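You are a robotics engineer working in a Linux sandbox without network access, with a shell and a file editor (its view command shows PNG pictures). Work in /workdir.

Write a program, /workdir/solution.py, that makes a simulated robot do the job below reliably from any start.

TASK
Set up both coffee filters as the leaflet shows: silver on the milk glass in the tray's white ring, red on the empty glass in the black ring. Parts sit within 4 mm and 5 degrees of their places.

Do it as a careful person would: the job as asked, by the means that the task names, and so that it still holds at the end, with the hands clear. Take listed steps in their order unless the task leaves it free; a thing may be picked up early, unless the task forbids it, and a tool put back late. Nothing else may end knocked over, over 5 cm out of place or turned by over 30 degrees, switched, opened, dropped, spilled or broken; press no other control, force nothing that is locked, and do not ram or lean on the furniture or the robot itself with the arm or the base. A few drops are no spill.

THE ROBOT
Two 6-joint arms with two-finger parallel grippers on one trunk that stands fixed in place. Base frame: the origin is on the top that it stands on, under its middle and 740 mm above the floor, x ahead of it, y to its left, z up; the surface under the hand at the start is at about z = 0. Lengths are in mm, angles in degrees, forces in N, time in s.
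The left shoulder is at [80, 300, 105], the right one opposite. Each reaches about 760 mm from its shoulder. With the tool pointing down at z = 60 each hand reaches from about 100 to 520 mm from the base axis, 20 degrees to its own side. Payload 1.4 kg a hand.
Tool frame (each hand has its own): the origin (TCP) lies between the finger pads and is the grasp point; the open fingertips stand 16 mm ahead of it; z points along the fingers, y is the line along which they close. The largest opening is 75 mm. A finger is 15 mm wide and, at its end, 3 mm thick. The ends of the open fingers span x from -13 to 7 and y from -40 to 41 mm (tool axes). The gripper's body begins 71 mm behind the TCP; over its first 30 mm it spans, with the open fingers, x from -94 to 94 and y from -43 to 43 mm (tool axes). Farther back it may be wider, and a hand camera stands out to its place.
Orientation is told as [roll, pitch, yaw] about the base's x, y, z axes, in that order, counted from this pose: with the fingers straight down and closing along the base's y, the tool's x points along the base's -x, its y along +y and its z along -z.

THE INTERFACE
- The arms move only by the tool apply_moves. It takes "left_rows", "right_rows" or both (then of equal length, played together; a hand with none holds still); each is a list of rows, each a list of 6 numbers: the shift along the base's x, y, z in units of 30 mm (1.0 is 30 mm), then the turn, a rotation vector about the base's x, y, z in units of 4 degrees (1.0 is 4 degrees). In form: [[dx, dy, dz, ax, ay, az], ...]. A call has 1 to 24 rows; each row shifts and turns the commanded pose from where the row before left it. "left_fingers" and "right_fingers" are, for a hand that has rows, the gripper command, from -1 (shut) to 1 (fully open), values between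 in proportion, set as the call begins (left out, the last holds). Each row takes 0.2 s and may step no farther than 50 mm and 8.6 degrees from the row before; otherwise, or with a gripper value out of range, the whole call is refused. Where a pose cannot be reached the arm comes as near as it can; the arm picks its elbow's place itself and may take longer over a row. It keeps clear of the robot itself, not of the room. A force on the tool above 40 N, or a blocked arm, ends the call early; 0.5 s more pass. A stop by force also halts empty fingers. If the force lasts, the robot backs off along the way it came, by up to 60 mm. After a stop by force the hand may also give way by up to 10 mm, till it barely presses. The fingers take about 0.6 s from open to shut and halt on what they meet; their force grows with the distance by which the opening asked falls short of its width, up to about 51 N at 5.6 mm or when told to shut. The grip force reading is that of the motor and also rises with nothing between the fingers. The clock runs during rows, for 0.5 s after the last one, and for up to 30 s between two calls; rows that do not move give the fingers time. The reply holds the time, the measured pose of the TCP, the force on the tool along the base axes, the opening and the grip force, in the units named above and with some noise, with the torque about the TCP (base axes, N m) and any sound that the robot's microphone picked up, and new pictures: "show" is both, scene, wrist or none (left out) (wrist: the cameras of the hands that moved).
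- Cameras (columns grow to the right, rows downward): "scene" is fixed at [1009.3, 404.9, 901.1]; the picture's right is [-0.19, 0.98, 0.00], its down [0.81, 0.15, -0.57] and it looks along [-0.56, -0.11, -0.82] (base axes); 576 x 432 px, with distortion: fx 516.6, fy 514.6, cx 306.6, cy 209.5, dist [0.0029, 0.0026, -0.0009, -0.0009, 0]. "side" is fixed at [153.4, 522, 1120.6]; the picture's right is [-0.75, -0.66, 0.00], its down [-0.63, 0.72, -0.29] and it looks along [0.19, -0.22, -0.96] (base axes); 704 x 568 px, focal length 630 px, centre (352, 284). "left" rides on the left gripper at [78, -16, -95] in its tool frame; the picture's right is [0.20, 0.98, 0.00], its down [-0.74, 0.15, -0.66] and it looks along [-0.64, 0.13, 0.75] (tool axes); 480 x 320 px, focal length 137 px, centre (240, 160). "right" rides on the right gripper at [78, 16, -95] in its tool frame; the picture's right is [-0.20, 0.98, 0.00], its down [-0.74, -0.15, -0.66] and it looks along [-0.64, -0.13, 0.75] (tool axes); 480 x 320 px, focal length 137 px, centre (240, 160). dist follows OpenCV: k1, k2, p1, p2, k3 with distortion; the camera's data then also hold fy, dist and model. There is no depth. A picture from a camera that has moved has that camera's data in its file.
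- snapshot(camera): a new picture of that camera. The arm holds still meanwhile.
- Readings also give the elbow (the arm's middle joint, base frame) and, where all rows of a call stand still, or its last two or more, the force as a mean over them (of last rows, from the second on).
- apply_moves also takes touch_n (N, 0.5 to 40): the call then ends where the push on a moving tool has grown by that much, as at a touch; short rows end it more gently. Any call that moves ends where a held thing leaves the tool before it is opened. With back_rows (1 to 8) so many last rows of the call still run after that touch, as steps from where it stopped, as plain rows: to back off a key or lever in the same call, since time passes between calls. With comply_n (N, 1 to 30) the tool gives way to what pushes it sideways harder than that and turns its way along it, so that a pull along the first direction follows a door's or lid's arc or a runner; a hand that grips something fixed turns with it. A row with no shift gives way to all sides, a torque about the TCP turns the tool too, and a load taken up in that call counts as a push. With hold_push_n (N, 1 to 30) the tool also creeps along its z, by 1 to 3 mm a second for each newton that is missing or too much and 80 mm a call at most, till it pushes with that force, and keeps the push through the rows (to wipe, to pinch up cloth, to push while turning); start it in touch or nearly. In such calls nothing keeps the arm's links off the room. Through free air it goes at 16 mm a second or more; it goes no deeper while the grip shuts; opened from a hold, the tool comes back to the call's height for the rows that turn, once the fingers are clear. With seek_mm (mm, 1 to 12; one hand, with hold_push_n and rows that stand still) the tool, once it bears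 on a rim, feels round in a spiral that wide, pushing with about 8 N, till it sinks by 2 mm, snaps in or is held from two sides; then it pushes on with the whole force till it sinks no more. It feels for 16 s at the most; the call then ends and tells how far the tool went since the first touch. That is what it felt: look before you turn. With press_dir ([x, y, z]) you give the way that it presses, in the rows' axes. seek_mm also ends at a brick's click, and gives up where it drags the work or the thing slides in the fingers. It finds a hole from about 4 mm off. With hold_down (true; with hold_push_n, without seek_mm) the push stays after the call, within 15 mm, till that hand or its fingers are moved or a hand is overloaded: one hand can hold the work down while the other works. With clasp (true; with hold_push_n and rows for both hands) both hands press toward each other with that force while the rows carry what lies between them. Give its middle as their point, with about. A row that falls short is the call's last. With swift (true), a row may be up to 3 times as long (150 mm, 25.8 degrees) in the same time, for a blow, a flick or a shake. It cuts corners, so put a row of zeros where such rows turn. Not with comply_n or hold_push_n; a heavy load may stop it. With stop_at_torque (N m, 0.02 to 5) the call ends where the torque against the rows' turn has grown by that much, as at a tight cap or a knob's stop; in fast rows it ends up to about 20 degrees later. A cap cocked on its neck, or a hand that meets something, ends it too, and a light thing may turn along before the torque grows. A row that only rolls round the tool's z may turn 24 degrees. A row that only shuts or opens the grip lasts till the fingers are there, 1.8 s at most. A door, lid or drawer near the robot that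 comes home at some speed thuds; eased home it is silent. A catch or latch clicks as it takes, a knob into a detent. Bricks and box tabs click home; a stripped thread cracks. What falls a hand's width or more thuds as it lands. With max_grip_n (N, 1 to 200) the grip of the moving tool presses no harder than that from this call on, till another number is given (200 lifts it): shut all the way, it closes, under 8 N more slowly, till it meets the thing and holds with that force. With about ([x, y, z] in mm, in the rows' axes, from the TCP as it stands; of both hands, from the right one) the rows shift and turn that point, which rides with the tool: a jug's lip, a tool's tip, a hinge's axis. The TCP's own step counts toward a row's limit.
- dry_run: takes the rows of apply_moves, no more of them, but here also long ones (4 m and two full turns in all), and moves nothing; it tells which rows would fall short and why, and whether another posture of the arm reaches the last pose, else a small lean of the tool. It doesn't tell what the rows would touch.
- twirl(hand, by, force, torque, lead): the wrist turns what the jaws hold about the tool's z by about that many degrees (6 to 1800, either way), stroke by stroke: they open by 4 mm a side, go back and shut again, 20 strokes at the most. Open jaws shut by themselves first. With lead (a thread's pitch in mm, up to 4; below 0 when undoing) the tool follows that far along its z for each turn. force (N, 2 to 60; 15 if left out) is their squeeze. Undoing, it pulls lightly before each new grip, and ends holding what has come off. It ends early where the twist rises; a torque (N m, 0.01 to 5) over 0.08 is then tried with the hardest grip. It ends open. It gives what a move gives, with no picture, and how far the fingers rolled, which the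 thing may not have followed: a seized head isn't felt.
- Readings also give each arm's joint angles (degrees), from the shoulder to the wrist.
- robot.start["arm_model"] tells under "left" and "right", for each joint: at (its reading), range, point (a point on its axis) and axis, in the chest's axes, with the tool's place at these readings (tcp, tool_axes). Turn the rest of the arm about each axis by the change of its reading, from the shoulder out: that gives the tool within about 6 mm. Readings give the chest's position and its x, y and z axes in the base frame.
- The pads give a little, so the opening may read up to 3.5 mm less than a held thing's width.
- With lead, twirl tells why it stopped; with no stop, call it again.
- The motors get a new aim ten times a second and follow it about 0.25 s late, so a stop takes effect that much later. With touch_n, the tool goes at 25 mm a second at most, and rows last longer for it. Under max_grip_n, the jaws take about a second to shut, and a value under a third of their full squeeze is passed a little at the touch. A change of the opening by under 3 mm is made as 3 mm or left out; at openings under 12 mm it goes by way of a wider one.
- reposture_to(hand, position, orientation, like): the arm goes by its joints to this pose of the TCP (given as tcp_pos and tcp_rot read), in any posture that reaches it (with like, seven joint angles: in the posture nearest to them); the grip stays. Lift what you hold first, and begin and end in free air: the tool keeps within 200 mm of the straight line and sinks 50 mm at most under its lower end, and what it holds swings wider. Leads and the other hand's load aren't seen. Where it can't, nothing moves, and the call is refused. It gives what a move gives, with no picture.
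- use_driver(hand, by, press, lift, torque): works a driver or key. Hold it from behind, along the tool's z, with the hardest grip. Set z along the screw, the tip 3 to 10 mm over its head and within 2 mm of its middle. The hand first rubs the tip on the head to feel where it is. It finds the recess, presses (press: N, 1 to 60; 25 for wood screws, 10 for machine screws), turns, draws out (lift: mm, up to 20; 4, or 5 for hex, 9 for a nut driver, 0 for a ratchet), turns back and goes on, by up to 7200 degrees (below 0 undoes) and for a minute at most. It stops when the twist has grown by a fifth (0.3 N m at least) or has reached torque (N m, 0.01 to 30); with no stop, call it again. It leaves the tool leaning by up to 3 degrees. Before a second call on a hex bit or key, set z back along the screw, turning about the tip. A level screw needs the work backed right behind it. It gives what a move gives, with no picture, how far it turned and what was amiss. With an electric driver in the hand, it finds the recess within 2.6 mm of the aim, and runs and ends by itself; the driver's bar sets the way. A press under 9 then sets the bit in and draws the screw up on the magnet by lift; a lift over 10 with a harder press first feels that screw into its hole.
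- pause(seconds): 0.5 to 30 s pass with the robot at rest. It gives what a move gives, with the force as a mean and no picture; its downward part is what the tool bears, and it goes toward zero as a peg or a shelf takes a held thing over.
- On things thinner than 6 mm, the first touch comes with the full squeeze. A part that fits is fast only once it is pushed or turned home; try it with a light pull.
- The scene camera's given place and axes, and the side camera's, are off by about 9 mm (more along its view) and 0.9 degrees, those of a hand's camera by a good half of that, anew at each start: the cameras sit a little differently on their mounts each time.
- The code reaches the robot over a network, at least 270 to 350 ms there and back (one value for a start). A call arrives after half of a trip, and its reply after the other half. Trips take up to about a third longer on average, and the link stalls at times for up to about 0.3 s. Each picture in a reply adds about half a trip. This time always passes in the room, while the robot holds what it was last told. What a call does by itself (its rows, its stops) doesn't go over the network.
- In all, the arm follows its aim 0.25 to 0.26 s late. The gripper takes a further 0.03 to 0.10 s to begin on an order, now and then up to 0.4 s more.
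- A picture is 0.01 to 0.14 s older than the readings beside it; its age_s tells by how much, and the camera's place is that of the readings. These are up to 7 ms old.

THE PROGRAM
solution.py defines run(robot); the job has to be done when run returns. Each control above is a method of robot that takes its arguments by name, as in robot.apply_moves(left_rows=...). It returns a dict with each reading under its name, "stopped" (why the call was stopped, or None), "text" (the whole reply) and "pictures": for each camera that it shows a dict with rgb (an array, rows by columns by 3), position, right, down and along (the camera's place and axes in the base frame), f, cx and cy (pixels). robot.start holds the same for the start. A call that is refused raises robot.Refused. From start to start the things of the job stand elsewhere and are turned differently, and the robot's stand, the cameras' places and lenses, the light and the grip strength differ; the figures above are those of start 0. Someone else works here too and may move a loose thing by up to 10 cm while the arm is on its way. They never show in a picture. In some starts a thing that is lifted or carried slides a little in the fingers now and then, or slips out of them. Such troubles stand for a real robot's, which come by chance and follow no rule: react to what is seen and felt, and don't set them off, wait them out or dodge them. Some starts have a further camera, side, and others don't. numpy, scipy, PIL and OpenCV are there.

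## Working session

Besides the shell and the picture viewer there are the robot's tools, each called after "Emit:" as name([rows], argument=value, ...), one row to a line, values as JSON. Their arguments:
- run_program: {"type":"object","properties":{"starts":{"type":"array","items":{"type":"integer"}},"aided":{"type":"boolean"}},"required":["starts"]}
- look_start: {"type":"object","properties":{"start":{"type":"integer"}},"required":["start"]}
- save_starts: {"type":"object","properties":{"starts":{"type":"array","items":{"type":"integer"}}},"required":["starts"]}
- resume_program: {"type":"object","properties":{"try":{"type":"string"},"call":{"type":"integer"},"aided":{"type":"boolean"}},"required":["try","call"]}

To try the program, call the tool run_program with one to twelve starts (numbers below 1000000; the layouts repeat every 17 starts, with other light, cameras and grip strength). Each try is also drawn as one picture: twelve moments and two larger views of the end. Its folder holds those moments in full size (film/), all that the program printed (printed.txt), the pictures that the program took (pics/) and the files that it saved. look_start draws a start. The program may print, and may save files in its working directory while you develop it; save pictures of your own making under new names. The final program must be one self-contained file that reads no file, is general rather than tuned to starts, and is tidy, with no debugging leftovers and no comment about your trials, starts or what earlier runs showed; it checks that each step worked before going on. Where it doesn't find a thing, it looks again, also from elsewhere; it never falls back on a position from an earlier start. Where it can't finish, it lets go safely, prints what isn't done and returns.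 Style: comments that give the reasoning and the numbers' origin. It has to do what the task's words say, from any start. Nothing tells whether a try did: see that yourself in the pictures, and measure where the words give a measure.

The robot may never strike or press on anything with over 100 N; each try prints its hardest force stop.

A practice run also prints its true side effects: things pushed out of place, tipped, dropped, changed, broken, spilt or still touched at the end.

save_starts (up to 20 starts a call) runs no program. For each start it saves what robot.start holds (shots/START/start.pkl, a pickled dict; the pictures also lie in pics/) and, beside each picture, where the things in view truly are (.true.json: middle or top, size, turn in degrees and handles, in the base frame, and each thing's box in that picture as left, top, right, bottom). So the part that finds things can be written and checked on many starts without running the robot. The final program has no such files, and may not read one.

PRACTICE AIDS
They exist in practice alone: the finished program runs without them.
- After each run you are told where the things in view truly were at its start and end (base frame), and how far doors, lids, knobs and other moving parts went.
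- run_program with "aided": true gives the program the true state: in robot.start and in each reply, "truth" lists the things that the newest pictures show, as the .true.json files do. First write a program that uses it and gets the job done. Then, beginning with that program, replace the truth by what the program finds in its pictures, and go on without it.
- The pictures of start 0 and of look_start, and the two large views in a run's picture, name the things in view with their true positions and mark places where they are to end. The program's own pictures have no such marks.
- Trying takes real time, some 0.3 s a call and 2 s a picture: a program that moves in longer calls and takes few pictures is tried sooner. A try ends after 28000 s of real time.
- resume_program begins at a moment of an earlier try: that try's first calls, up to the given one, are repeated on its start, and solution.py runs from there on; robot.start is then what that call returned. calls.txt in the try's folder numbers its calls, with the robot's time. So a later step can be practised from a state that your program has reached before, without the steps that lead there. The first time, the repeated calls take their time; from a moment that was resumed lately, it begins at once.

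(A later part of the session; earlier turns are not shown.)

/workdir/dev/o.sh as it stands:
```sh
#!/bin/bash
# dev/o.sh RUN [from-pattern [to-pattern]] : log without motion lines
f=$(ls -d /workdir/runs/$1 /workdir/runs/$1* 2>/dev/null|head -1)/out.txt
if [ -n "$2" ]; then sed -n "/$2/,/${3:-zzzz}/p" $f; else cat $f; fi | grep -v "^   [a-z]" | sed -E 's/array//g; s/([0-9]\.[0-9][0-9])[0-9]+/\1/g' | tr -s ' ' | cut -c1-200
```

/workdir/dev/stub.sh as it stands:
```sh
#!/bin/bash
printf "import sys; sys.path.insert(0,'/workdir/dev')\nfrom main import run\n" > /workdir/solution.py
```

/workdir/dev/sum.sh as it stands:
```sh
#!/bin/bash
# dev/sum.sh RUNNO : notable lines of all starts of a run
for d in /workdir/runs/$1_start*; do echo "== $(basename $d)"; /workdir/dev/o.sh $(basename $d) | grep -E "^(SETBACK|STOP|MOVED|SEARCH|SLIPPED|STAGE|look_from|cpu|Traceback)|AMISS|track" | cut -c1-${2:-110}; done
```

```bash
cd /workdir && cat src/d_room.py src/e_move.py
```

```text
# ---------------------------------------------------------------------------------------
# The room: what the arms must stay clear of.
# ---------------------------------------------------------------------------------------
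SHUT = 8.0          # opening of an idle hand: narrow, but the fingers do not press on each other


def leaflet_points(across, up):
    """Points in the plane of the A3 leaflet (420 x 297), which leans back over a 193 mm foot."""
    return np.array([[-96 + 0.452 * u, a, 0.892 * u] for a in across for u in up])


def find_leaflet(views):
    """Middle (x, y) and the direction of its back, and the merit of that: white paper within its
    outline, none outside, and edges along it.  It stands ahead of the robot and faces it."""
    inside = leaflet_points(np.linspace(-200, 200, 7), (8, 70, 140))
    outside = np.vstack([leaflet_points((-228, 228), (10, 45, 80, 115, 150)),
                         box_corners([-114], np.linspace(-200, 200, 7), [0])])
    foot_edge = leaflet_points(np.linspace(-200, 200, 11), [0])
    side_edges = leaflet_points((-210, 210), range(10, 290, 30))
    border = np.vstack([foot_edge, side_edges])
    along = np.array([[0, 1, 0]] * len(foot_edge) + [[0.452, 0, 0.892]] * len(side_edges))
    papers = [cv2.GaussianBlur(likeness(view.tint, 'paper'), (0, 0), 1.5) for view in views]

    def merit(poses, with_edges):
        facing, middles = np.swapaxes(turn(2, poses[:, 2]), 1, 2), (poses * [1, 1, 0])[:, None]
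        sums, counts = np.zeros((2, 3, len(poses)))
        for view, paper in zip(views, papers):
            for i, points in enumerate((inside, outside)):
                pixels = view.pixels(middles + points @ facing)
                seen = sample(view.open, pixels)
                sums[i] += (seen * sample(paper, pixels)).sum(1)
                counts[i] += seen.sum(1)
            if with_edges:
                agreement, share = view.agreement(*view.across(middles + border @ facing, along @ facing))
                sums[2] += agreement * share * len(border)
                counts[2] += share * len(border)
        return [1, -1, 1] @ (sums / (counts + 20))

    poses = box_corners(np.arange(350, 900, 20), np.arange(-500, 501, 20), np.arange(-66, 67, 6))
    best = poses[np.argmax(merit(poses, False))]
    for step in (8, 4, 2):
        poses = best + box_corners(*[np.arange(-4, 5) * step] * 3) * [1, 1, 0.25]
        merits = merit(poses, True)
        best = poses[np.argmax(merits)]
    return best, merits.max()


def find_wall(views, leaflet):
    """Normal and distance of the table's far edge, where the wall rises.  The leaflet stands
    with its back to it, so the edge lies behind the leaflet and runs about the same way."""
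    lines = box_corners(leaflet[2] + np.arange(-24, 25), np.arange(60, 400, 5), [0])
    frames = np.swapaxes(turn(2, lines[:, 0]), 1, 2)
    middles = leaflet * [1, 1, 0] + frames[:, 0] * lines[:, 1:2]
    contrast = np.zeros(len(lines))
    for view in views:
        table = likeness(view.tint, 'table')
        near, far = (view.pixels(middles[:, None] + box_corners([x], np.arange(-900, 901, 40), [0]) @ frames)
                     for x in (-15, 15))
        seen = sample(view.open, near) * sample(view.open, far)
        contrast += (seen * (sample(table, near) - sample(table, far))).sum(1)
    best = np.argmax(contrast)
    return frames[best, 0], middles[best] @ frames[best, 0]


@lru_cache(None)
def hand_balls(side, width):
    """Balls (x, y, z, radius) in tool axes that fill the fingers, the body and the camera."""
    finger = np.array([[4, 1.5, 13, 3], [-3, 1.5, 13, 3], [1, 2, 4, 6], [-2, 4, -8, 9], [-4, 9, -25, 13],
                       [-5, 13, -48, 15], [-20, 4, -7, 6], [-32, 7, -22, 10], [-55, 9, -38, 12], [-85, 9, -56, 14]])
    finger = finger + [0, width / 2, 0, 0]
    body = [[x, y, -74, 19] for x in (-80, -44, -10) for y in (-27, 0, 27)] + [[-44, 0, z, 32] for z in (-105, -135)]
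    camera = [[81, -17 * side, -98, 16], [50, -11 * side, -102, 8], [20, -6 * side, -105, 8]]
    return np.vstack([finger, finger * [1, -1, 1, 1], body, camera])


def arm_balls(arm, q, width, held=None):
    """Middles and radii of balls that fill the arm, and what it holds, at any array of readings.
    Balls of 45 mm radius take in the links with their motors."""
    tcp, axes, points, directions = forward(arm.side, arm.true_joints(q))
    balls = hand_balls(arm.side, round(width))
    if held:
        balls = np.vstack([balls, np.insert(skin(held), 3, 1.0, axis=1)])
    _, shoulder, elbow, wrist, knuckle, _ = np.moveaxis(points, -2, 0)
    links = [knuckle, knuckle + 50 * arm.side * directions[..., 4, :], (shoulder + elbow) / 2]
    links += [elbow + (wrist - elbow) * part for part in np.linspace(0, 1, 5)]
    middles = np.concatenate([tcp[..., None, :] + balls[:, :3] @ np.swapaxes(axes, -1, -2), np.stack(links, -2)], -2)
    return arm.stand(middles), np.r_[balls[:, 3], [45.0] * len(links)]


def to_cylinder(points, centre, radius, top):
    """Distance to an upright cylinder; below 0 inside it."""
    out, up = np.hypot(points[..., 0] - centre[0], points[..., 1] - centre[1]) - radius, points[..., 2] - top
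    return np.hypot(np.maximum(out, 0), np.maximum(up, 0)) + np.minimum(np.maximum(out, up), 0)


class Room:
    def __init__(self):
        self.marks, self.leaflet, self.wall = {}, None, None
        self.parking = {}                    # where each arm waits while the other one works

    def distance(self, points, ignore=()):
        """From points to the nearest thing that stands on the table or behind it."""
        # The head's post stands on the origin and leans back; each arm's foot has two flat plates and
        # bears the shoulder.  The sizes include the distance that the robot keeps from itself.
        lean = points + np.maximum(points[..., 2:] - 60, 0) * [0.33, 0, 0]
        gaps = [to_cylinder(points, (0, 0), 52, 90), to_cylinder(lean, (0, 0), 32, 900)]
        for side in SIDE.values():
            gaps += [to_cylinder(points, foot(side), 62, 128), to_cylinder(points, foot(side), 35, 180)]
            gaps += [to_cylinder(points, foot(side) + [0, y, 0], 48, 5) for y in (-65, 65)]
        for name, mark in self.marks.items():
            if name not in ignore and name in PARTS:
                radius, height = mark.shape.radius, mark.shape.height
                size = (np.hypot(radius, height / 2), 2 * radius) if mark.lying else (radius, mark.place[2] + height)
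                gaps.append(to_cylinder(points, mark.place + mark.axis * height / 2, *size))
        if 'tray' not in ignore and all(name in self.marks for name in RINGS):
            # The tray is 260 x 140 x 20 mm, with its rings on its long axis.
            white, black = (self.marks[name].place * [1, 1, 0] for name in RINGS)
            beyond = np.abs((points - (white + black) / 2) @ turn(2, bearing(black - white))) - [130, 70, 20]
            gaps.append(norm(np.maximum(beyond, 0)) + np.minimum(beyond.max(-1), 0))
        if self.leaflet is not None:
            # A wedge, 265 mm high; its place and that of the wall are good to 5 and 15 mm.
            x, y, z = np.moveaxis((points - self.leaflet * [1, 1, 0]) @ turn(2, self.leaflet[2]), -1, 0)
            beyond = np.stack([0.452 * z - 0.892 * (x + 96), np.abs(y) - 210, np.maximum(x - 96, z - 265)], -1)
            gaps.append(norm(np.maximum(beyond, 0)) + np.minimum(beyond.max(-1), 0) - 5)
        if self.wall is not None:
            # A shelf stands out from the wall above the height of the wrist.
            gaps.append(self.wall[1] - 15 - points @ self.wall[0] - np.clip(points[..., 2] - 370, 0, 70))
        return np.min(gaps, axis=0)

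    def clearance(self, arm, q, width, held=None, ignore=()):
        """The least gap round the arm at each of these readings, and its lowest point."""
        middles, radii = arm_balls(arm, q, width, held)
        lowest = (middles[..., 2] - radii).min(-1)
        # The upper arm rises from its own foot, so that ball is left out here.
        gaps = np.delete(self.distance(middles, ignore) - radii, -6, -1).min(-1)
        other = next(other for other in self.parking if other is not arm)
        # Of the waiting arm the large balls and two in each finger will do, with 15 mm to spare.
        for middle, radius in zip(*arm_balls(other, self.parking[other], SHUT)):
            if (radius > 14 or radius == 6) and norm(middles - middle).min() < 150:
                gaps = np.minimum(gaps, (norm(middles - middle) - radii).min(-1) - radius - 15)
        # The table's height is known best of all, so a small gap to it counts for more.
        return np.minimum(gaps, 3 * lowest + 6), lowest

    def route(self, arm, goal, chance):
        """Joint readings to pass on the way to goal, or None: the cheapest path through random
        poses.  Gaps under 35 mm, flight under 100 mm (a glass is 82 high) and tilting the load
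        cost extra.  Legs are tested, every 15 mm, only when a path needs them."""
        ends = np.array([arm.q, goal])
        tcp, axes = arm.tool(ends)
        out = tcp - foot(arm.side)
        azimuths, count = bearing(out), 240
        # Turning the tool about the vertical alone keeps what it holds upright.
        which = chance.integers(2, size=count)
        azimuth = chance.uniform(azimuths.min() - 20, azimuths.max() + 20, count)
        turned = turn(2, azimuth - azimuths[which] + chance.normal(0, 20, count)) @ axes[which]
        if not arm.held:
            turned[::3] = attitude(azimuth[::3], 25)
        radius, height = chance.uniform([170, 130], [max(400, *norm(out[:, :2])), 280], (count, 2)).T
        spots = foot(arm.side) + apply(turn(2, azimuth), np.c_[radius, 0 * radius, height])
        rises = box_corners([0, -0.06], [0], [30, 60, 100, 140])
        above = tcp[:, None] + out[:, None] * [1, 1, 0] * rises[:, :1] + rises * UP
        vias = np.vstack([arm.joints_for(spots, turned), arm.joints_for(above, axes[:, None]).reshape(-1, 6)])
        vias = vias[in_range(vias)]
        nodes = np.vstack([ends, vias[self.clearance(arm, vias, arm.width, arm.held)[0] > 12]])
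        # No leg may have under 8 mm of room, unless the way begins or ends in a tighter spot.
        least = min(8, self.clearance(arm, ends, arm.width, arm.held)[0].min() - 3)
        lengths = norm((nodes[:, None] - nodes) * [6, 6, 5, 3, 2, 1.5]) + 1          # about mm at the tool
        costs, tested = lengths + 60, np.zeros(lengths.shape, bool)                  # 60 for each halt
        for _ in range(400):
            before, path = dijkstra(costs, indices=0, return_predecessors=True)[1], [1]
            while path[0] > 0:
                path.insert(0, before[path[0]])
            legs = [leg for leg in zip(path, path[1:]) if not tested[leg]]
            if path[0] < 0 or not legs:
                return nodes[path[1:]] if path[0] == 0 else None
            for a, b in legs:
                q = np.linspace(nodes[a], nodes[b], int(lengths[a, b] / 15) + 3)
                gaps, lowest = self.clearance(arm, q, arm.width, arm.held)
                extra = (np.maximum(35 - gaps, 0) / 8) ** 2 + np.maximum(100 - lowest, 0) / 40
                if arm.held:
                    upright = (arm.tool(q)[1] @ arm.held.axis)[:, 2]
                    extra += 200 * np.maximum(upright[[0, -1]].min() - upright, 0)
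                costs[a, b] = costs[a, b] + lengths[a, b] * extra.mean() if gaps.min() > least else np.inf
                tested[a, b] = True
        return None


# ---------------------------------------------------------------------------------------
# Moving.  The joints stick and stop short of their aim, so each aim leads by the friction.
# ---------------------------------------------------------------------------------------
class Setback(Exception):
    """A step did not go as planned; the job takes stock and tries it again."""


class Hands:
    def __init__(self, robot):
        self.robot, self.arms = robot, [Arm(name) for name in SIDE]
        self.read(robot.start)
        for arm in self.arms:
            arm.aim, arm.command = arm.q, forward(arm.side, arm.q)[:2]

    def read(self, reply):
        for arm in self.arms:
            roll, pitch, yaw = reply[f'{arm.name}_tcp_rot']
            q = refined(arm.side, np.delete(reply[f'{arm.name}_joint angles'], 2),       # one angle is a dummy
                        reply[f'{arm.name}_tcp_pos'], turn(2, yaw) @ turn(1, pitch) @ turn(0, roll) @ DOWN)
            if arm.q is not None:
                # A motor takes up its gear's play within the first 0.3 degrees after it turns back.
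                arm.slack = np.clip(arm.slack - (q - arm.q) / 0.15, -1, 1)
            arm.q, arm.width = q, reply[f'{arm.name}_width']
        self.time = reply['time_s']  # DEV

    def play(self, arm, aims, opening=None, look=False):
        """Sends joint aims as rows; returns the hand camera's view if asked for."""
        rows, (position, axes) = [], arm.command
        for to_position, to_axes in zip(*forward(arm.side, aims)[:2]):
            shift, spin = to_position - position, Rotation.from_matrix(to_axes @ axes.T).as_rotvec(degrees=True)
            count = int(max(norm(shift) / 49, norm(spin) / 8.5)) + 1     # a row may go 50 mm and 8.6 degrees
            # The robot keeps 0.1 mm and 0.01 degrees of a row; rounding here keeps the sum exact.
            shift, spin = np.round(shift / count, 1), np.round(spin / count, 2)
            position = position + count * shift
            axes = Rotation.from_rotvec(count * spin, degrees=True).as_matrix() @ axes
            rows += [[*shift / 30, *spin / 4]] * count
        order = {f'{arm.name}_rows': np.array(rows).tolist()}
        if opening is not None:
            order[f'{arm.name}_fingers'] = float(np.clip(opening / 37.5 - 1, -1, 1))
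        try:
            reply = self.robot.apply_moves(**order, show='wrist' if look else 'none')
        except self.robot.Refused as refusal:
            raise Setback(f'a move was refused: {refusal}') from refusal
        before = arm.q  # DEV
        self.read(reply)
        arm.aim, arm.command = aims[-1], (position, axes)
        MOVES.append((self.time, arm.name, arm.held and arm.held.name, before, np.array(aims), arm.q, reply[f'{arm.name}_contact_force']))  # DEV
        if reply['stopped'] or 'out of reach' in reply['text']:
            log('STOP', reply['text'][:300].split('time_s')[0], [l for l in reply['text'].split('\n') if 'reach' in l], arm.q, aims[-1])  # DEV
            # The robot's aim now lies somewhere near the hand.  Sending the hand to where it already
            # is moves nothing, but makes that aim known again.
            arm.aim, arm.command = arm.q, forward(arm.side, arm.q)[:2]
            position, turns, joints = (reply[f'{arm.name}_{key}'] for key in ('tcp_pos', 'tcp_rot', 'joint angles'))
            with suppress(self.robot.Refused):
                self.robot.reposture_to(hand=arm.name, position=position, orientation=turns, like=joints)
            raise Setback(reply['stopped'] or 'the arm could not reach its aim')
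        return View(arm, reply['pictures'][arm.name]) if look else None

    def rest(self, arm, opening=None, look=False):
        """Stands still, for a picture or for the second or so in which the fingers move."""
        return self.play(arm, [arm.aim] * (1 if opening is None else 4), opening, look)

    def glide(self, arm, goal, look=False, free=True):
        """Goes to these readings, easing in and out.  What each joint then misses teaches its
        friction, unless the move may end in touch with something."""
        start, pose = arm.q, forward(arm.side, np.linspace(arm.q, goal, 9))
        turned = Rotation.from_matrix(pose[1][1:] @ np.swapaxes(pose[1][:-1], 1, 2)).magnitude()
        # At most 32 mm and 6.5 degrees a row in the fastest part, well within what a row may do.
        rows = int(4 * np.pi * max(norm(np.diff(pose[0], axis=0)).max() / 32, np.degrees(turned).max() / 6.5)) + 3
        if rows > 19:                # with the rows that settle it, the move must fit into a call's 24
            self.glide(arm, (start + goal) / 2, free=free)
            return self.glide(arm, goal, look, free)
        way = np.sign(goal - start) * (np.abs(goal - start) > 0.05)
        eased = (1 - np.cos(np.pi * np.minimum(np.arange(1, rows + 3) / rows, 1))) / 2
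        path = start + np.outer(eased, goal - start)
        friction, bias = arm.lag(path)
        # The last aim lies in the middle of the dead band, where the joints do not creep on.
        view = self.play(arm, [*(path + bias + way * friction), goal + bias[-1]], look=look)
        log('   glide', arm.name, rows, 'miss', arm.q - goal, 'mm', forward(arm.side, arm.q)[0] - pose[0][-1])  # DEV
        if free:
            moved = np.abs(goal - start) > 1
            arm.moves = arm.moves + moved
            # The usual values weigh as much as 10 moves; no move counts for less than one in 25.
            lesson = np.clip(goal - arm.q, -0.6, 0.6) * moved * np.maximum(1 / (arm.moves + 10), 0.04)
            arm.bias, arm.friction = arm.bias + lesson, arm.friction + lesson * way
        return view

    def line_up(self, arm, point, target, within, shoulder=True):
        """Swings the wrist until the shoulder alone will bring the point to the target, and
        returns the readings for that.  An aim that is held for just one row moves a wrist joint
        by about 0.45 of what it has beyond the friction, and so in steps of 0.1 degrees."""
        wrist, urge = np.array([0, 0, 0, 1, 1, 0]), np.zeros(6)
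        for _ in range(8):
            goal = arm.steered(arm.q, point, target, shoulder)
            change, before = (goal - arm.q) * wrist, arm.q
            if norm(arm.point(goal - change, point) - arm.point(goal, point)) < within:
                break
            change = change * (np.abs(change) > 0.05)
            if np.abs(change).max() > 0.7:           # more than the friction: a plain move does it
                self.glide(arm, arm.q + change, free=False)
                continue
            friction, bias = arm.lag(before)
            pulse = np.sign(change) * (1.1 * friction + 0.2 + urge) + change / 0.5
            self.play(arm, before + bias + [pulse, change, change])
            urge = (urge + 0.2) * ((arm.q - before) * change < 0.4 * change ** 2)     # it stuck: urge it on
            log('   pulse', change[3:5], 'did', arm.q - before)  # DEV
        goal = arm.steered(arm.q, point, target, shoulder)
        return goal - (goal - arm.q) * wrist
```

```bash
cd /workdir && cat > tmp/topple_plan.txt <<'E'
{3:[('milk glass',50,-50,330,0),('empty glass',10,50,450,0)],
 9:[('empty glass',50,-50,380,0),('milk glass',10,50,330,0)]}
E
dev/stub.sh; cat solution.py; cp -r src tmp/src_025
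```

```text
import sys; sys.path.insert(0,'/workdir/dev')
from main import run
```

Emit:
run_program(starts=[3,9,2,8,10,4], aided=true)

```text
start 3: the program ran to its end; ended at 815 s after 205 calls; force stops 0; side effects: none; picture: runs/025_start3/film.png
truly, at the start (base frame, mm): coffee tray middle [322.0, -267.0, 10.0], turned 146.0 degrees; milk glass middle [125.0, -496.0, 41.0], turned 87.0 degrees; silver filter saucer middle [568.0, 124.0, 9.0], turned 9.0 degrees; silver filter chamber middle [310.0, -33.0, 26.0], turned 74.0 degrees; silver filter tamper middle [526.0, -578.0, 19.0], turned 48.0 degrees; silver filter lid middle [315.0, 134.0, 16.0], turned 10.0 degrees; empty glass middle [133.0, 41.0, 41.0], turned -13.0 degrees; red filter saucer middle [263.0, -512.0, 9.0], turned -103.0 degrees; red filter chamber middle [377.0, -465.0, 26.0], turned 18.0 degrees; red filter tamper middle [187.0, -52.0, 19.0], turned -58.0 degrees; red filter lid middle [233.0, -704.0, 16.0], turned -153.0 degrees
truly, at the end (base frame, mm): coffee tray middle [322.0, -267.0, 10.0], turned 146.0 degrees; milk glass middle [113.0, -619.0, 41.0], turned -26.0 degrees; silver filter saucer middle [568.0, 124.0, 9.0], turned 9.0 degrees; silver filter chamber middle [310.0, -33.0, 26.0], turned 74.0 degrees; silver filter tamper middle [526.0, -578.0, 19.0], turned 48.0 degrees; silver filter lid middle [315.0, 134.0, 16.0], turned 10.0 degrees; empty glass middle [467.0, 381.0, 41.0], turned -134.0 degrees; red filter saucer middle [263.0, -512.0, 9.0], turned -103.0 degrees; red filter chamber middle [377.0, -465.0, 26.0], turned 18.0 degrees; red filter tamper middle [187.0, -52.0, 19.0], turned -58.0 degrees; red filter lid middle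 [233.0, -704.0, 16.0], turned -153.0 degrees

start 9: the program ran to its end; ended at 757 s after 195 calls; force stops 0; side effects: none; picture: runs/025_start9/film.png
truly, at the start (base frame, mm): coffee tray middle [345.0, -255.0, 10.0], turned 107.0 degrees; milk glass middle [129.0, -417.0, 41.0], turned -75.0 degrees; silver filter saucer middle [242.0, -43.0, 9.0], turned -78.0 degrees; silver filter chamber middle [475.0, -4.0, 26.0], turned 84.0 degrees; silver filter tamper middle [138.0, -105.0, 19.0], turned -114.0 degrees; silver filter lid middle [234.0, 290.0, 16.0], turned -176.0 degrees; empty glass middle [421.0, 294.0, 41.0], turned 15.0 degrees; red filter saucer middle [255.0, -631.0, 9.0], turned -18.0 degrees; red filter chamber middle [274.0, -502.0, 26.0], turned -168.0 degrees; red filter tamper middle [91.0, 144.0, 19.0], turned -76.0 degrees; red filter lid middle [397.0, -478.0, 16.0], turned -37.0 degrees; leaflet middle [645.0, -60.0, 133.0], turned -91.0 degrees
truly, at the end (base frame, mm): coffee tray middle [345.0, -255.0, 10.0], turned 107.0 degrees; milk glass middle [103.0, -592.0, 41.0], turned -148.0 degrees; silver filter saucer middle [242.0, -43.0, 9.0], turned -78.0 degrees; silver filter chamber middle [475.0, -4.0, 26.0], turned 84.0 degrees; silver filter tamper middle [138.0, -105.0, 19.0], turned -114.0 degrees; silver filter lid middle [234.0, 290.0, 16.0], turned -176.0 degrees; empty glass middle [399.0, 418.0, 41.0], turned 23.0 degrees; red filter saucer middle [255.0, -631.0, 9.0], turned -18.0 degrees; red filter chamber middle [274.0, -502.0, 26.0], turned -168.0 degrees; red filter tamper middle [91.0, 144.0, 19.0], turned -76.0 degrees; red filter lid middle [397.0, -478.0, 16.0], turned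 -37.0 degrees

start 2: the program ran to its end; ended at 1295 s after 449 calls; force stops 0; side effects: none; picture: runs/025_start2/film.png
truly, at the start (base frame, mm): coffee tray middle [357.0, -155.0, 10.0], turned -34.0 degrees; milk glass middle [555.0, -287.0, 41.0], turned -87.0 degrees; silver filter saucer middle [334.0, 124.0, 9.0], turned -110.0 degrees; silver filter chamber middle [418.0, 39.0, 26.0], turned 21.0 degrees; silver filter tamper middle [805.0, -272.0, 19.0], turned 167.0 degrees; silver filter lid middle [135.0, -152.0, 16.0], turned 78.0 degrees; empty glass middle [65.0, 78.0, 41.0], turned -46.0 degrees; red filter saucer middle [403.0, -420.0, 9.0], turned -171.0 degrees; red filter chamber middle [641.0, -420.0, 26.0], turned 131.0 degrees; red filter tamper middle [220.0, 50.0, 19.0], turned 77.0 degrees; red filter lid middle [503.0, -517.0, 16.0], turned -40.0 degrees; leaflet middle [682.0, 18.0, 133.0], turned -47.0 degrees
truly, at the end (base frame, mm): coffee tray middle [357.0, -155.0, 10.0], turned -34.0 degrees; milk glass middle [306.0, -120.0, 50.0], turned -51.0 degrees; silver filter saucer middle [305.0, -120.0, 93.0], turned -130.0 degrees; silver filter chamber middle [305.0, -121.0, 119.0], turned 24.0 degrees; silver filter tamper middle [304.0, -120.0, 128.0], turned -126.0 degrees; silver filter lid middle [305.0, -120.0, 154.0], turned 89.0 degrees; empty glass middle [409.0, -189.0, 50.0], turned -128.0 degrees; red filter saucer middle [408.0, -188.0, 93.0], turned -133.0 degrees; red filter chamber middle [407.0, -188.0, 119.0], turned 161.0 degrees; red filter tamper middle [407.0, -189.0, 128.0], turned 25.0 degrees; red filter lid middle [407.0, -188.0, 154.0], turned 4.0 degrees
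Both filters are set up.

start 8: the program ran to its end; ended at 1437 s after 481 calls; force stops 0; side effects: none; picture: runs/025_start8/film.png
truly, at the start (base frame, mm): coffee tray middle [333.0, 257.0, 10.0], turned -23.0 degrees; milk glass middle [56.0, 145.0, 41.0], turned 168.0 degrees; silver filter saucer middle [477.0, 385.0, 9.0], turned -105.0 degrees; silver filter chamber middle [667.0, 224.0, 26.0], turned 121.0 degrees; silver filter tamper middle [257.0, -77.0, 19.0], turned 129.0 degrees; silver filter lid middle [434.0, 524.0, 16.0], turned 144.0 degrees; empty glass middle [697.0, 458.0, 41.0], turned -123.0 degrees; red filter saucer middle [421.0, 22.0, 9.0], turned 101.0 degrees; red filter chamber middle [19.0, -121.0, 26.0], turned -170.0 degrees; red filter tamper middle [551.0, 159.0, 19.0], turned 79.0 degrees; red filter lid middle [180.0, -9.0, 16.0], turned -7.0 degrees; leaflet middle [652.0, -44.0, 133.0], turned -129.0 degrees
truly, at the end (base frame, mm): coffee tray middle [333.0, 257.0, 10.0], turned -23.0 degrees; milk glass middle [275.0, 282.0, 50.0], turned -128.0 degrees; silver filter saucer middle [275.0, 281.0, 93.0], turned -110.0 degrees; silver filter chamber middle [275.0, 281.0, 119.0], turned 164.0 degrees; silver filter tamper middle [274.0, 280.0, 128.0], turned -156.0 degrees; silver filter lid middle [276.0, 281.0, 154.0], turned 109.0 degrees; empty glass middle [390.0, 231.0, 50.0], turned -138.0 degrees; red filter saucer middle [389.0, 231.0, 93.0], turned 127.0 degrees; red filter chamber middle [389.0, 231.0, 119.0], turned -38.0 degrees; red filter tamper middle [388.0, 230.0, 128.0], turned 80.0 degrees; red filter lid middle [390.0, 231.0, 154.0], turned 59.0 degrees
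Both filters are set up.

start 10: the program ran to its end; ended at 1268 s after 434 calls; force stops 0; side effects: none; picture: runs/025_start10/film.png
truly, at the start (base frame, mm): coffee tray middle [375.0, -289.0, 10.0], turned -127.0 degrees; milk glass middle [580.0, -346.0, 41.0], turned 141.0 degrees; silver filter saucer middle [374.0, 51.0, 9.0], turned 137.0 degrees; silver filter chamber middle [424.0, -65.0, 26.0], turned -33.0 degrees; silver filter tamper middle [380.0, -519.0, 19.0], turned 39.0 degrees; silver filter lid middle [271.0, -138.0, 16.0], turned -42.0 degrees; empty glass middle [230.0, -10.0, 41.0], turned -120.0 degrees; red filter saucer middle [480.0, -427.0, 9.0], turned 76.0 degrees; red filter chamber middle [719.0, -400.0, 26.0], turned 158.0 degrees; red filter tamper middle [326.0, -73.0, 19.0], turned 140.0 degrees; red filter lid middle [607.0, -533.0, 16.0], turned 161.0 degrees; leaflet middle [673.0, -76.0, 133.0], turned -41.0 degrees
truly, at the end (base frame, mm): coffee tray middle [375.0, -289.0, 10.0], turned -127.0 degrees; milk glass middle [413.0, -239.0, 50.0], turned 155.0 degrees; silver filter saucer middle [412.0, -239.0, 93.0], turned 88.0 degrees; silver filter chamber middle [412.0, -240.0, 119.0], turned -56.0 degrees; silver filter tamper middle [412.0, -241.0, 128.0], turned 85.0 degrees; silver filter lid middle [412.0, -239.0, 154.0], turned -70.0 degrees; empty glass middle [338.0, -339.0, 50.0], turned 162.0 degrees; red filter saucer middle [337.0, -339.0, 93.0], turned 55.0 degrees; red filter chamber middle [337.0, -338.0, 119.0], turned 127.0 degrees; red filter tamper middle [336.0, -339.0, 128.0], turned 97.0 degrees; red filter lid middle [337.0, -338.0, 154.0], turned 166.0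 degrees
Both filters are set up.

start 4: the program ran to its end; ended at 1318 s after 466 calls; force stops 0; side effects: none; picture: runs/025_start4/film.png
truly, at the start (base frame, mm): coffee tray middle [318.0, -281.0, 10.0], turned -160.0 degrees; milk glass middle [730.0, -606.0, 41.0], turned 129.0 degrees; silver filter saucer middle [174.0, 131.0, 9.0], turned 156.0 degrees; silver filter chamber middle [370.0, -54.0, 26.0], turned 135.0 degrees; silver filter tamper middle [443.0, -431.0, 19.0], turned 131.0 degrees; silver filter lid middle [46.0, -114.0, 16.0], turned 98.0 degrees; empty glass middle [233.0, -110.0, 41.0], turned -60.0 degrees; red filter saucer middle [478.0, -576.0, 9.0], turned -37.0 degrees; red filter chamber middle [586.0, -452.0, 26.0], turned 10.0 degrees; red filter tamper middle [302.0, 59.0, 19.0], turned 100.0 degrees; red filter lid middle [773.0, -368.0, 16.0], turned 16.0 degrees; leaflet middle [564.0, 37.0, 133.0], turned -51.0 degrees
truly, at the end (base frame, mm): coffee tray middle [318.0, -281.0, 10.0], turned -160.0 degrees; milk glass middle [377.0, -260.0, 50.0], turned -170.0 degrees; silver filter saucer middle [376.0, -260.0, 93.0], turned 88.0 degrees; silver filter chamber middle [376.0, -260.0, 119.0], turned 104.0 degrees; silver filter tamper middle [375.0, -261.0, 128.0], turned 129.0 degrees; silver filter lid middle [375.0, -260.0, 154.0], turned 69.0 degrees; empty glass middle [260.0, -302.0, 50.0], turned -118.0 degrees; red filter saucer middle [259.0, -302.0, 93.0], turned -14.0 degrees; red filter chamber middle [259.0, -301.0, 119.0], turned 26.0 degrees; red filter tamper middle [258.0, -301.0, 128.0], turned 13.0 degrees; red filter lid middle [260.0, -301.0, 154.0], turned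 51.0 degrees; leaflet middle [564.0, 37.0, 133.0], turned -51.0 degrees
Both filters are set up.
```

```bash
cd /workdir; dev/sum.sh 025 150; for s in 3 9; do echo "=== $s"; dev/o.sh 025_start$s | grep -E "^(LAY|STOOD|NOT|MOUNT|SURE|STAGE|SEARCH|SETBACK)|shut|held" ; done
```

```text
== 025_start10
STAGE red chamber [150. 100. 0.] 25.66 [ 75.28 5.13 136.35 -18.77 79.76 -6.86]
 track milk glass w 54.3 [ 0.26 5.66 -3.83] lean [-0.43 -3.66 0.13] 0.59 0.62 -> [ 0.24 -0.28 6.34]
 track red chamber w 50.2 [ 0.09 -5.01 1.74] lean [-1.28 0.48 0.22] 0.87 0.66 -> [-0.49 0.85 -5.67]
cpu 84.03 MB 368
== 025_start2
STAGE silver tamper [ 400. -625. 0.] 36.58 [-57.6 21.51 132.49 -41.09 58.81 27.95]
cpu 84.49 MB 379
== 025_start3
SEARCH milk glass [ 100. -600. 0.] 4 {}
STAGE milk glass [ 102.86 -631.24 7.59] 25.17 [-63.36 -7.72 156.25 -35.65 135.83 12.77]
SEARCH empty glass [500. 375. 0.] 4 {}
STAGE empty glass [467.97 380.39 0. ] 77.56 [-33.62 23.19 111.25 32.8 41.05 105.41]
cpu 135.68 MB 412
== 025_start4
STAGE red lid [ 350. -625. 0.] 73.3 [-62.61 12.2 131.87 -21.45 60.45 9.51]
STAGE milk glass [ 575. -300. 0.] 27.91 [-10.85 21.78 119.45 -28.41 53.77 -17.47]
cpu 84.04 MB 368
== 025_start8
STAGE silver chamber [300. 25. 0.] 40.05 [ 52.91 -1.95 135.85 2.49 100.19 11.06]
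STAGE empty glass [350. 575. 0.] 40.97 [-46.74 -1.3 135.96 -7.74 80.8 -8.2 ]
STAGE red tamper [300. 75. 0.] 77.19 [ 44.62 5.71 117.16 38.31 91.58 1.18]
cpu 88.39 MB 381
== 025_start9
SEARCH empty glass [350. 400. 0.] 4 {}
STAGE empty glass [400. 425. 7.59] 26.87 [ -5.5 0.31 149.31 -38.24 131.4 11.87]
SEARCH milk glass [ 100. -625. 0.] 4 {}
STAGE milk glass [ 104.19 -592.58 0. ] 13.07 [-116.56 25.34 120.33 59.71 29.43 59.71]
cpu 109.92 MB 414
=== 3
 shut 55.1
 held [ 0.84 -0.14 -0.7 ] bias [ 0.37 0.13 -0.57] 0.72 0.68
LAY milk glass 50 [ 100. -600. 0.] r 302.65 mouth [ 0.1 -0.76 0.64]
SEARCH milk glass [ 100. -600. 0.] 4 {}
SURE white ring [ 369.48 -304.15 8.92] 3
MOUNT milk glass 383.8 right tilt 90 0 gap 35.39 12.13 [-81.48 38.25 73.82 65.8 88.89 -1.82]
SURE milk glass [ 102.81 -631.33 24.26] 3
MOUNT milk glass 426.4 right tilt 90 0 gap 34.52 12.16 [-81.28 38. 74.1 65.74 88.96 -1.63]
 shut 56.3
 held [0.25 0.03 0.86] bias [ 0.17 0.06 -0.21] 0.62 0.78
STAGE milk glass [ 102.86 -631.24 7.59] 25.17 [-63.36 -7.72 156.25 -35.65 135.83 12.77]
STOOD milk glass [ 107.55 -622.92 -0.26] 3
 shut 55.3
 held [ 0.09 0.26 -0.63] bias [-0. 0.03 0. ] 0.86 0.57
LAY empty glass 10 [500. 375. 0.] r 446.35 mouth [-0.76 -0.13 0.64]
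SEARCH empty glass [500. 375. 0.] 4 {}
SURE black ring [ 267.13 -233.63 9. ] 3
MOUNT empty glass 686.5 left tilt -50 0 gap 43.3 9.42 [-13.95 -2.25 133.98 9.49 85.97 -4.4 ]
SURE empty glass [467.64 380.62 24.18] 3
MOUNT empty glass 721.2 left tilt -50 0 gap 43.53 9.42 [-13.99 -2.37 133.92 9.65 86. -4.5 ]
 shut 56.3
 held [-1.72 -0.25 -0.27] bias [ 0.95 -0.18 -1.43] 0.6 0.66
STAGE empty glass [467.97 380.39 0. ] 77.56 [-33.62 23.19 111.25 32.8 41.05 105.41]
STOOD empty glass [465.98 380.68 -0. ] 3
=== 9
 shut 55.4
 held [-0.5 -0.34 1. ] bias [-0.67 -0.23 0.99] 0.68 0.59
LAY empty glass 50 [350. 400. 0.] r 306.76 mouth [0.72 0.25 0.65]
SEARCH empty glass [350. 400. 0.] 4 {}
SURE black ring [ 324.95 -194.14 9.02] 3
MOUNT empty glass 378.1 left tilt 90 0 gap 42.2 11.95 [-20.57 42.41 67.61 67.52 88.79 -0.05]
SURE empty glass [380.28 417.28 24.11] 3
MOUNT empty glass 425.3 left tilt 90 0 gap 42.23 11.95 [-20.46 42.37 67.75 67.45 88.77 0.07]
 shut 56.9
 held [ 1.06 -0.2 -0.38] bias [ 0.02 -0.01 -0.02] 0.84 0.72
STAGE empty glass [400. 425. 7.59] 26.87 [ -5.5 0.31 149.31 -38.24 131.4 11.87]
STOOD empty glass [396.6 420.63 -0.15] 4
 shut 55.4
 held [-0.56 0.08 -0.28] bias [ 0.67 0.12 -0.9 ] 0.72 0.65
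LAY milk glass 10 [ 100. -625. 0.] r 327.45 mouth [-0.09 0.76 0.64]
SEARCH milk glass [ 100. -625. 0.] 4 {}
SURE white ring [ 361.17 -313.72 9.36] 3
MOUNT milk glass 657.6 right tilt -65 0 gap 36.82 11.7 [-80.13 -17.91 140.88 33.34 93.6 7.09]
 shut 56.4
 held [0.49 0.39 0.87] bias [ 0.13 0.03 -0.12] 0.65 0.74
STAGE milk glass [ 104.19 -592.58 0. ] 13.07 [-116.56 25.34 120.33 59.71 29.43 59.71]
STOOD milk glass [ 101.22 -592.75 -0.03] 4
```

View /workdir/runs/025_start9/film.png

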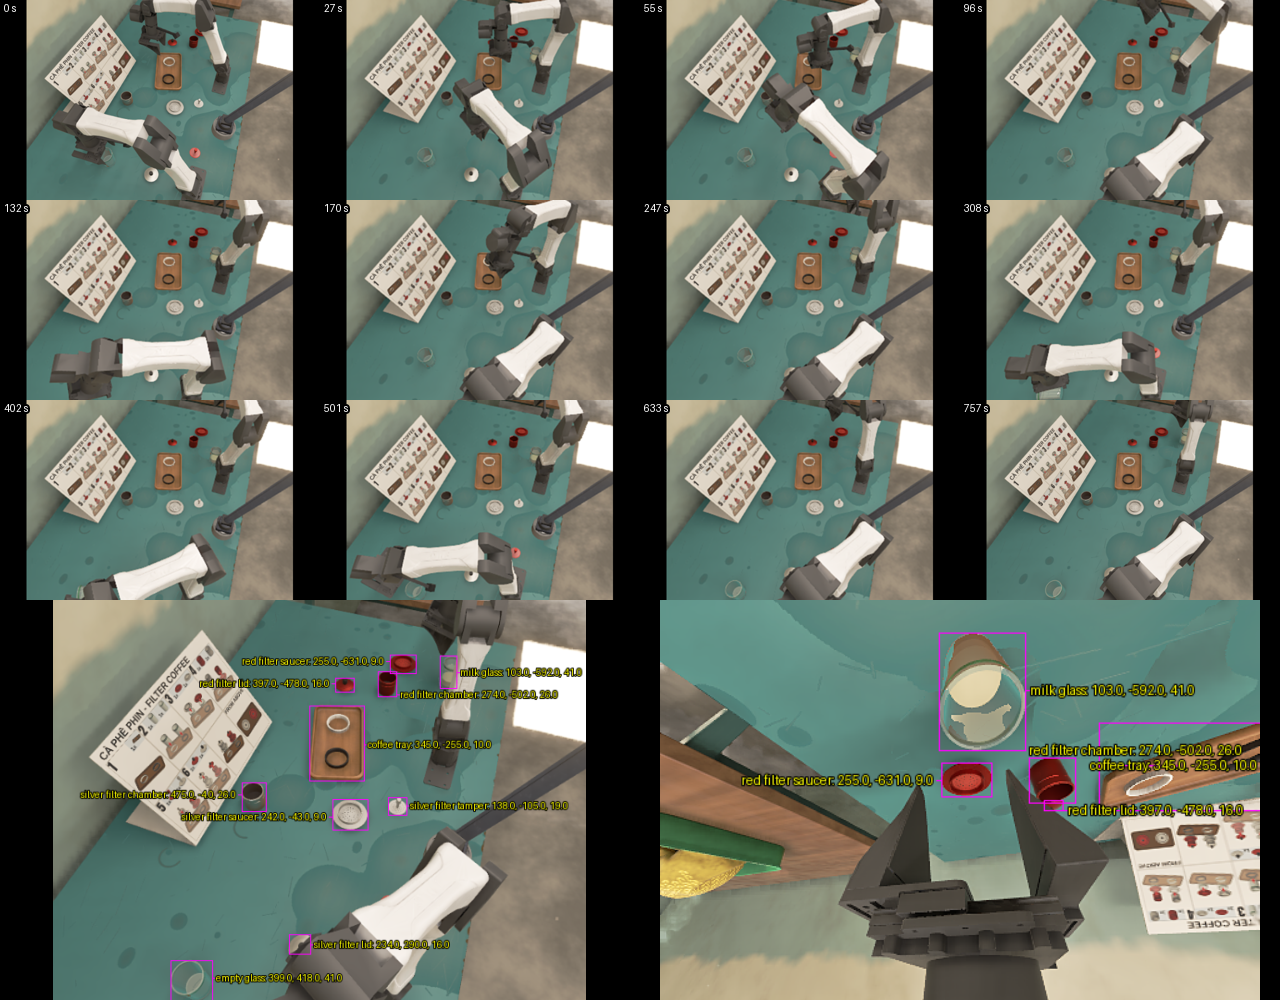

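```bash
cd /workdir && dev/o.sh 025_start10 "CK milk_glass" "CK empty_glass"; dev/o.sh 025_start10 "CK red_chamber" "CK silver_tamper"; cat dev/show.py; python3 dev/show.py 025_start10 | head -40
```

```text
CK milk_glass call 0
LEAFLET 1.29
LEAFLET 1.34
survey 27 [676. -74. 48.5] (([0.7 , 0.71, 0. ]), 586.03) {'silver tamper': 0.94, 'silver lid': 0.93, 'red tamper': 0.92, 'red lid': 0.92, 'white ring': 0.91, 'silver chamber': 0.89, 'silver saucer': 0
SURE white ring [ 412.74 -242.38 9.22] 3
MOUNT red chamber 238.4 right tilt 55 0 gap 18.56 7.94 [-12.32 59.41 49.16 16. 71.23 -14.75]
 locate red chamber [ 719.64 -402.97 -0.08] [ 0.31 -0.06 -0.17] 0.94 1.0 -> [ 0.01 -0.08 -0.04]
 locate red chamber [ 719.26 -402.62 -0.05] [0.05 0.46 0.02] 0.86 1.0 -> [-0. 0.44 0.03]
 lowered [-0.42 0.96 -2.15]
 trimmed [ 0.63 -0.33 -1.25]
 shut 49.9
 held [-1.34 0.3 -1.17] bias [-0.06 0.27 -0.77] 0.86 0.68
STAGE red chamber [150. 100. 0.] 25.66 [ 75.28 5.13 136.35 -18.77 79.76 -6.86]
 lowered [-1.38 -1.73 1.46]
MOUNT milk glass 333.1 right tilt 20 0 gap 58.48 2.42 [-5.01 48.67 48.9 59.75 90.31 -0.35]
 locate milk glass [ 578.42 -348.18 0.22] [0.08 0.51 1.91] 0.72 1.0 -> [1.55 0.15 0.25]
 locate milk glass [ 578.35 -348.16 0.21] [-0.83 0.16 0.52] 0.79 0.9 -> [-0.21 -0. 0.02]
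 lowered [0.2 0.39 1.05]
 trimmed [0.2 0.39 1.05]
 shut 54.9
 held [-0.41 0.07 1.34] bias [ 0.11 0.19 -0.23] 0.76 0.65
 track milk glass w 54.3 [ 0.26 5.66 -3.83] lean [-0.43 -3.66 0.13] 0.59 0.62 -> [ 0.24 -0.28 6.34]
 locate white ring [ 412.31 -242.01 9.23] [-1.04 1.19 2.76] 0.95 0.55 -> [0.39 1.18 0.11]
 lowered [-0.07 0.26 -0.03]
 lowered [-0.08 0.5 0.76]
 inspect [-0.7 1.17 1.52] [-0.25 -0.13] 0.61 0.98 141.83
 inspect [-0.79 -0.16 -1.9 ] [0.24 0.72] 0.66 1.0 144.85
 inspect [-0.66 -0.63 1.24] [-0.07 -0.13] 0.75 0.97 143.65
 inspect [-0.76 1.32 1.39] [-0.04 0.02] 0.71 1.0 155.47
PLACED milk glass base [-0.34 0.96] high 0.35 lean 0.08 4 True
RING [0.12 0.88] 
CK empty_glass call 124
CK red_chamber call 259
MOUNT red chamber 809.1 right tilt 10 0 gap 60.09 1.6 [78.73 31.3 82.1 53.62 88.02 -8.97]
 locate red chamber [149.34 99.49 0.07] [ 0.31 0.27 -0.18] 0.94 1.0 -> [0.27 0.14 0.02]
 locate red chamber [149.41 99.46 0.06] [ 0.33 0.27 -0.51] 0.95 0.97 -> [ 0.23 -0.12 -0.07]
 lowered [-0.04 -0.64 -0.77]
 trimmed [-0.04 -0.64 -0.77]
 shut 50.2
 held [-0.86 -0.06 -0.43] bias [-0.27 -0.06 0.39] 0.94 0.63
 locate red saucer [ 336.29 -339.78 83.84] [ 0.14 0.01 -0.2 ] 0.77 0.72 -> [ 0.07 0.05 -0. ]
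 track red chamber w 50.2 [ 0.09 -5.01 1.74] lean [-1.28 0.48 0.22] 0.87 0.66 -> [-0.49 0.85 -5.67]
 lowered [-0.2 -0.22 0.25]
 lowered [-0.17 0.21 1.85]
 inspect [ 0.03 -0.54 -0.36] [-0.52 0.42] 0.85 1.0 138.22
 inspect [-0.42 0.84 0.17] [-0.54 0.06] 0.9 1.0 137.24
 inspect [-0.49 0.61 -0.28] [-0.29 -0.02] 0.89 1.0 157.24
 inspect [-0.44 0.39 -0.18] [-0.4 0.28] 0.9 1.0 164.51
PLACED red chamber base [-0.48 0.36] high 0.23 lean 0.49 4 True
RING [-0.5 -0.07] 
CK silver_tamper call 292
"""python3 dev/show.py RUN i j k | a:b   -> tmp/m.png with crops of the logged shots"""
import sys,pickle,glob,cv2,numpy as np
run=sorted(glob.glob(f'/workdir/runs/{sys.argv[1]}*'))[0];S=pickle.load(open(run+'/shots.pkl','rb'))
if len(sys.argv)==2: print(' '.join(f'{i}:{t[0][:2]}-{t[1].split()[0][0]}{t[1].split()[1][:2]}' for i,t in enumerate(S)));sys.exit()
I=[]
for a in sys.argv[2:]: I+=list(range(*map(int,a.split(':')))) if ':' in a else [int(a)]
ims=[];k=3 if len(I)<=9 else 2
for i in I:
    if i>=len(S):break
    tag,n,rgb,mask,u=S[i]
    if rgb.ndim<3:rgb=cv2.imdecode(rgb,1);mask=np.unpackbits(mask).reshape(320,480)>0
    im=rgb[:,:,::-1].copy();im[~mask]=im[~mask]*.75+np.uint8([50,0,0])
    c=np.clip(np.median(u,0),[75,65],[405,255]).astype(int);o=c-[75,65]
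    im=cv2.resize(im[o[1]:o[1]+130,o[0]:o[0]+150],None,fx=k,fy=k,interpolation=cv2.INTER_CUBIC)
    for a in (u-o+.5)*k-.5:cv2.circle(im,(int(a[0]*16),int(a[1]*16)),8,(0,255,255),-1,cv2.LINE_AA,shift=4)
    im=im[::-1,::-1].copy();cv2.putText(im,f'{i} {tag} {n}',(4,14),0,.45,(255,0,255),1,cv2.LINE_AA);ims.append(im)
cols=3 if k==3 else 5;ims+=[0*ims[0]]*(-len(ims)%cols);cv2.imwrite('/workdir/tmp/m.png',np.vstack([np.hstack(ims[i:i+cols]) for i in range(0,len(ims),cols)]))
0:lo-rch 1:lo-rch 2:sh-rch 3:ta-rch 4:lo-mgl 5:lo-mgl 6:sh-mgl 7:tr-mgl 8:lo-wri 9:en-wri 10:do-wri 11:in-mgl 12:in-mgl 13:in-mgl 14:in-mgl 15:lo-egl 16:lo-egl 17:sh-egl 18:lo-bri 19:en-bri 20:do-bri 21:in-egl 22:in-egl 23:in-egl 24:in-egl 25:lo-ssa 26:lo-ssa 27:sh-ssa 28:lo-mgl 29:en-mgl 30:do-mgl 31:in-ssa 32:in-ssa 33:in-ssa 34:in-ssa 35:lo-rsa 36:lo-rsa 37:sh-rsa 38:lo-egl 39:en-egl 40:do-egl 41:in-rsa 42:in-rsa 43:in-rsa 44:in-rsa 45:lo-sch 46:lo-sch 47:sh-sch 48:lo-ssa 49:en-ssa 50:do-ssa 51:in-sch 52:in-sch 53:in-sch 54:in-sch 55:lo-rch 56:lo-rch 57:sh-rch 58:lo-rsa 59:en-rsa 60:tr-rch 61:do-rsa 62:in-rch 63:in-rch 64:in-rch 65:in-rch 66:lo-sta 67:lo-sta 68:sh-sta 69:lo-sch 70:en-sch 71:do-sch 72:in-sta 73:in-sta 74:in-sta 75:in-sta 76:lo-rta 77:lo-rta 78:sh-rta 79:lo-rch 80:en-rch 81:do-rch 82:in-rta 83:in-rta 84:in-rta 85:in-rta 86:lo-sli 87:lo-sli 88:sh-sli 89:lo-sch 90:en-sch 91:do-sch 92:in-sli 93:in-sli 94:in-sli 95:in-sli 96:lo-rli 97:lo-rli 98:sh-rli 99:lo-rch 100:en-rch 101:do-rch 102:in-rli 103:in-rli 104:in-rli 105:in-rli 106:in-sli 107:in-sli 108:in-sli 109:in-sli
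```

```bash
cd /workdir && python3 dev/show.py 025_start10 6 7 10 57 60 61
```

```text
(no output)
```

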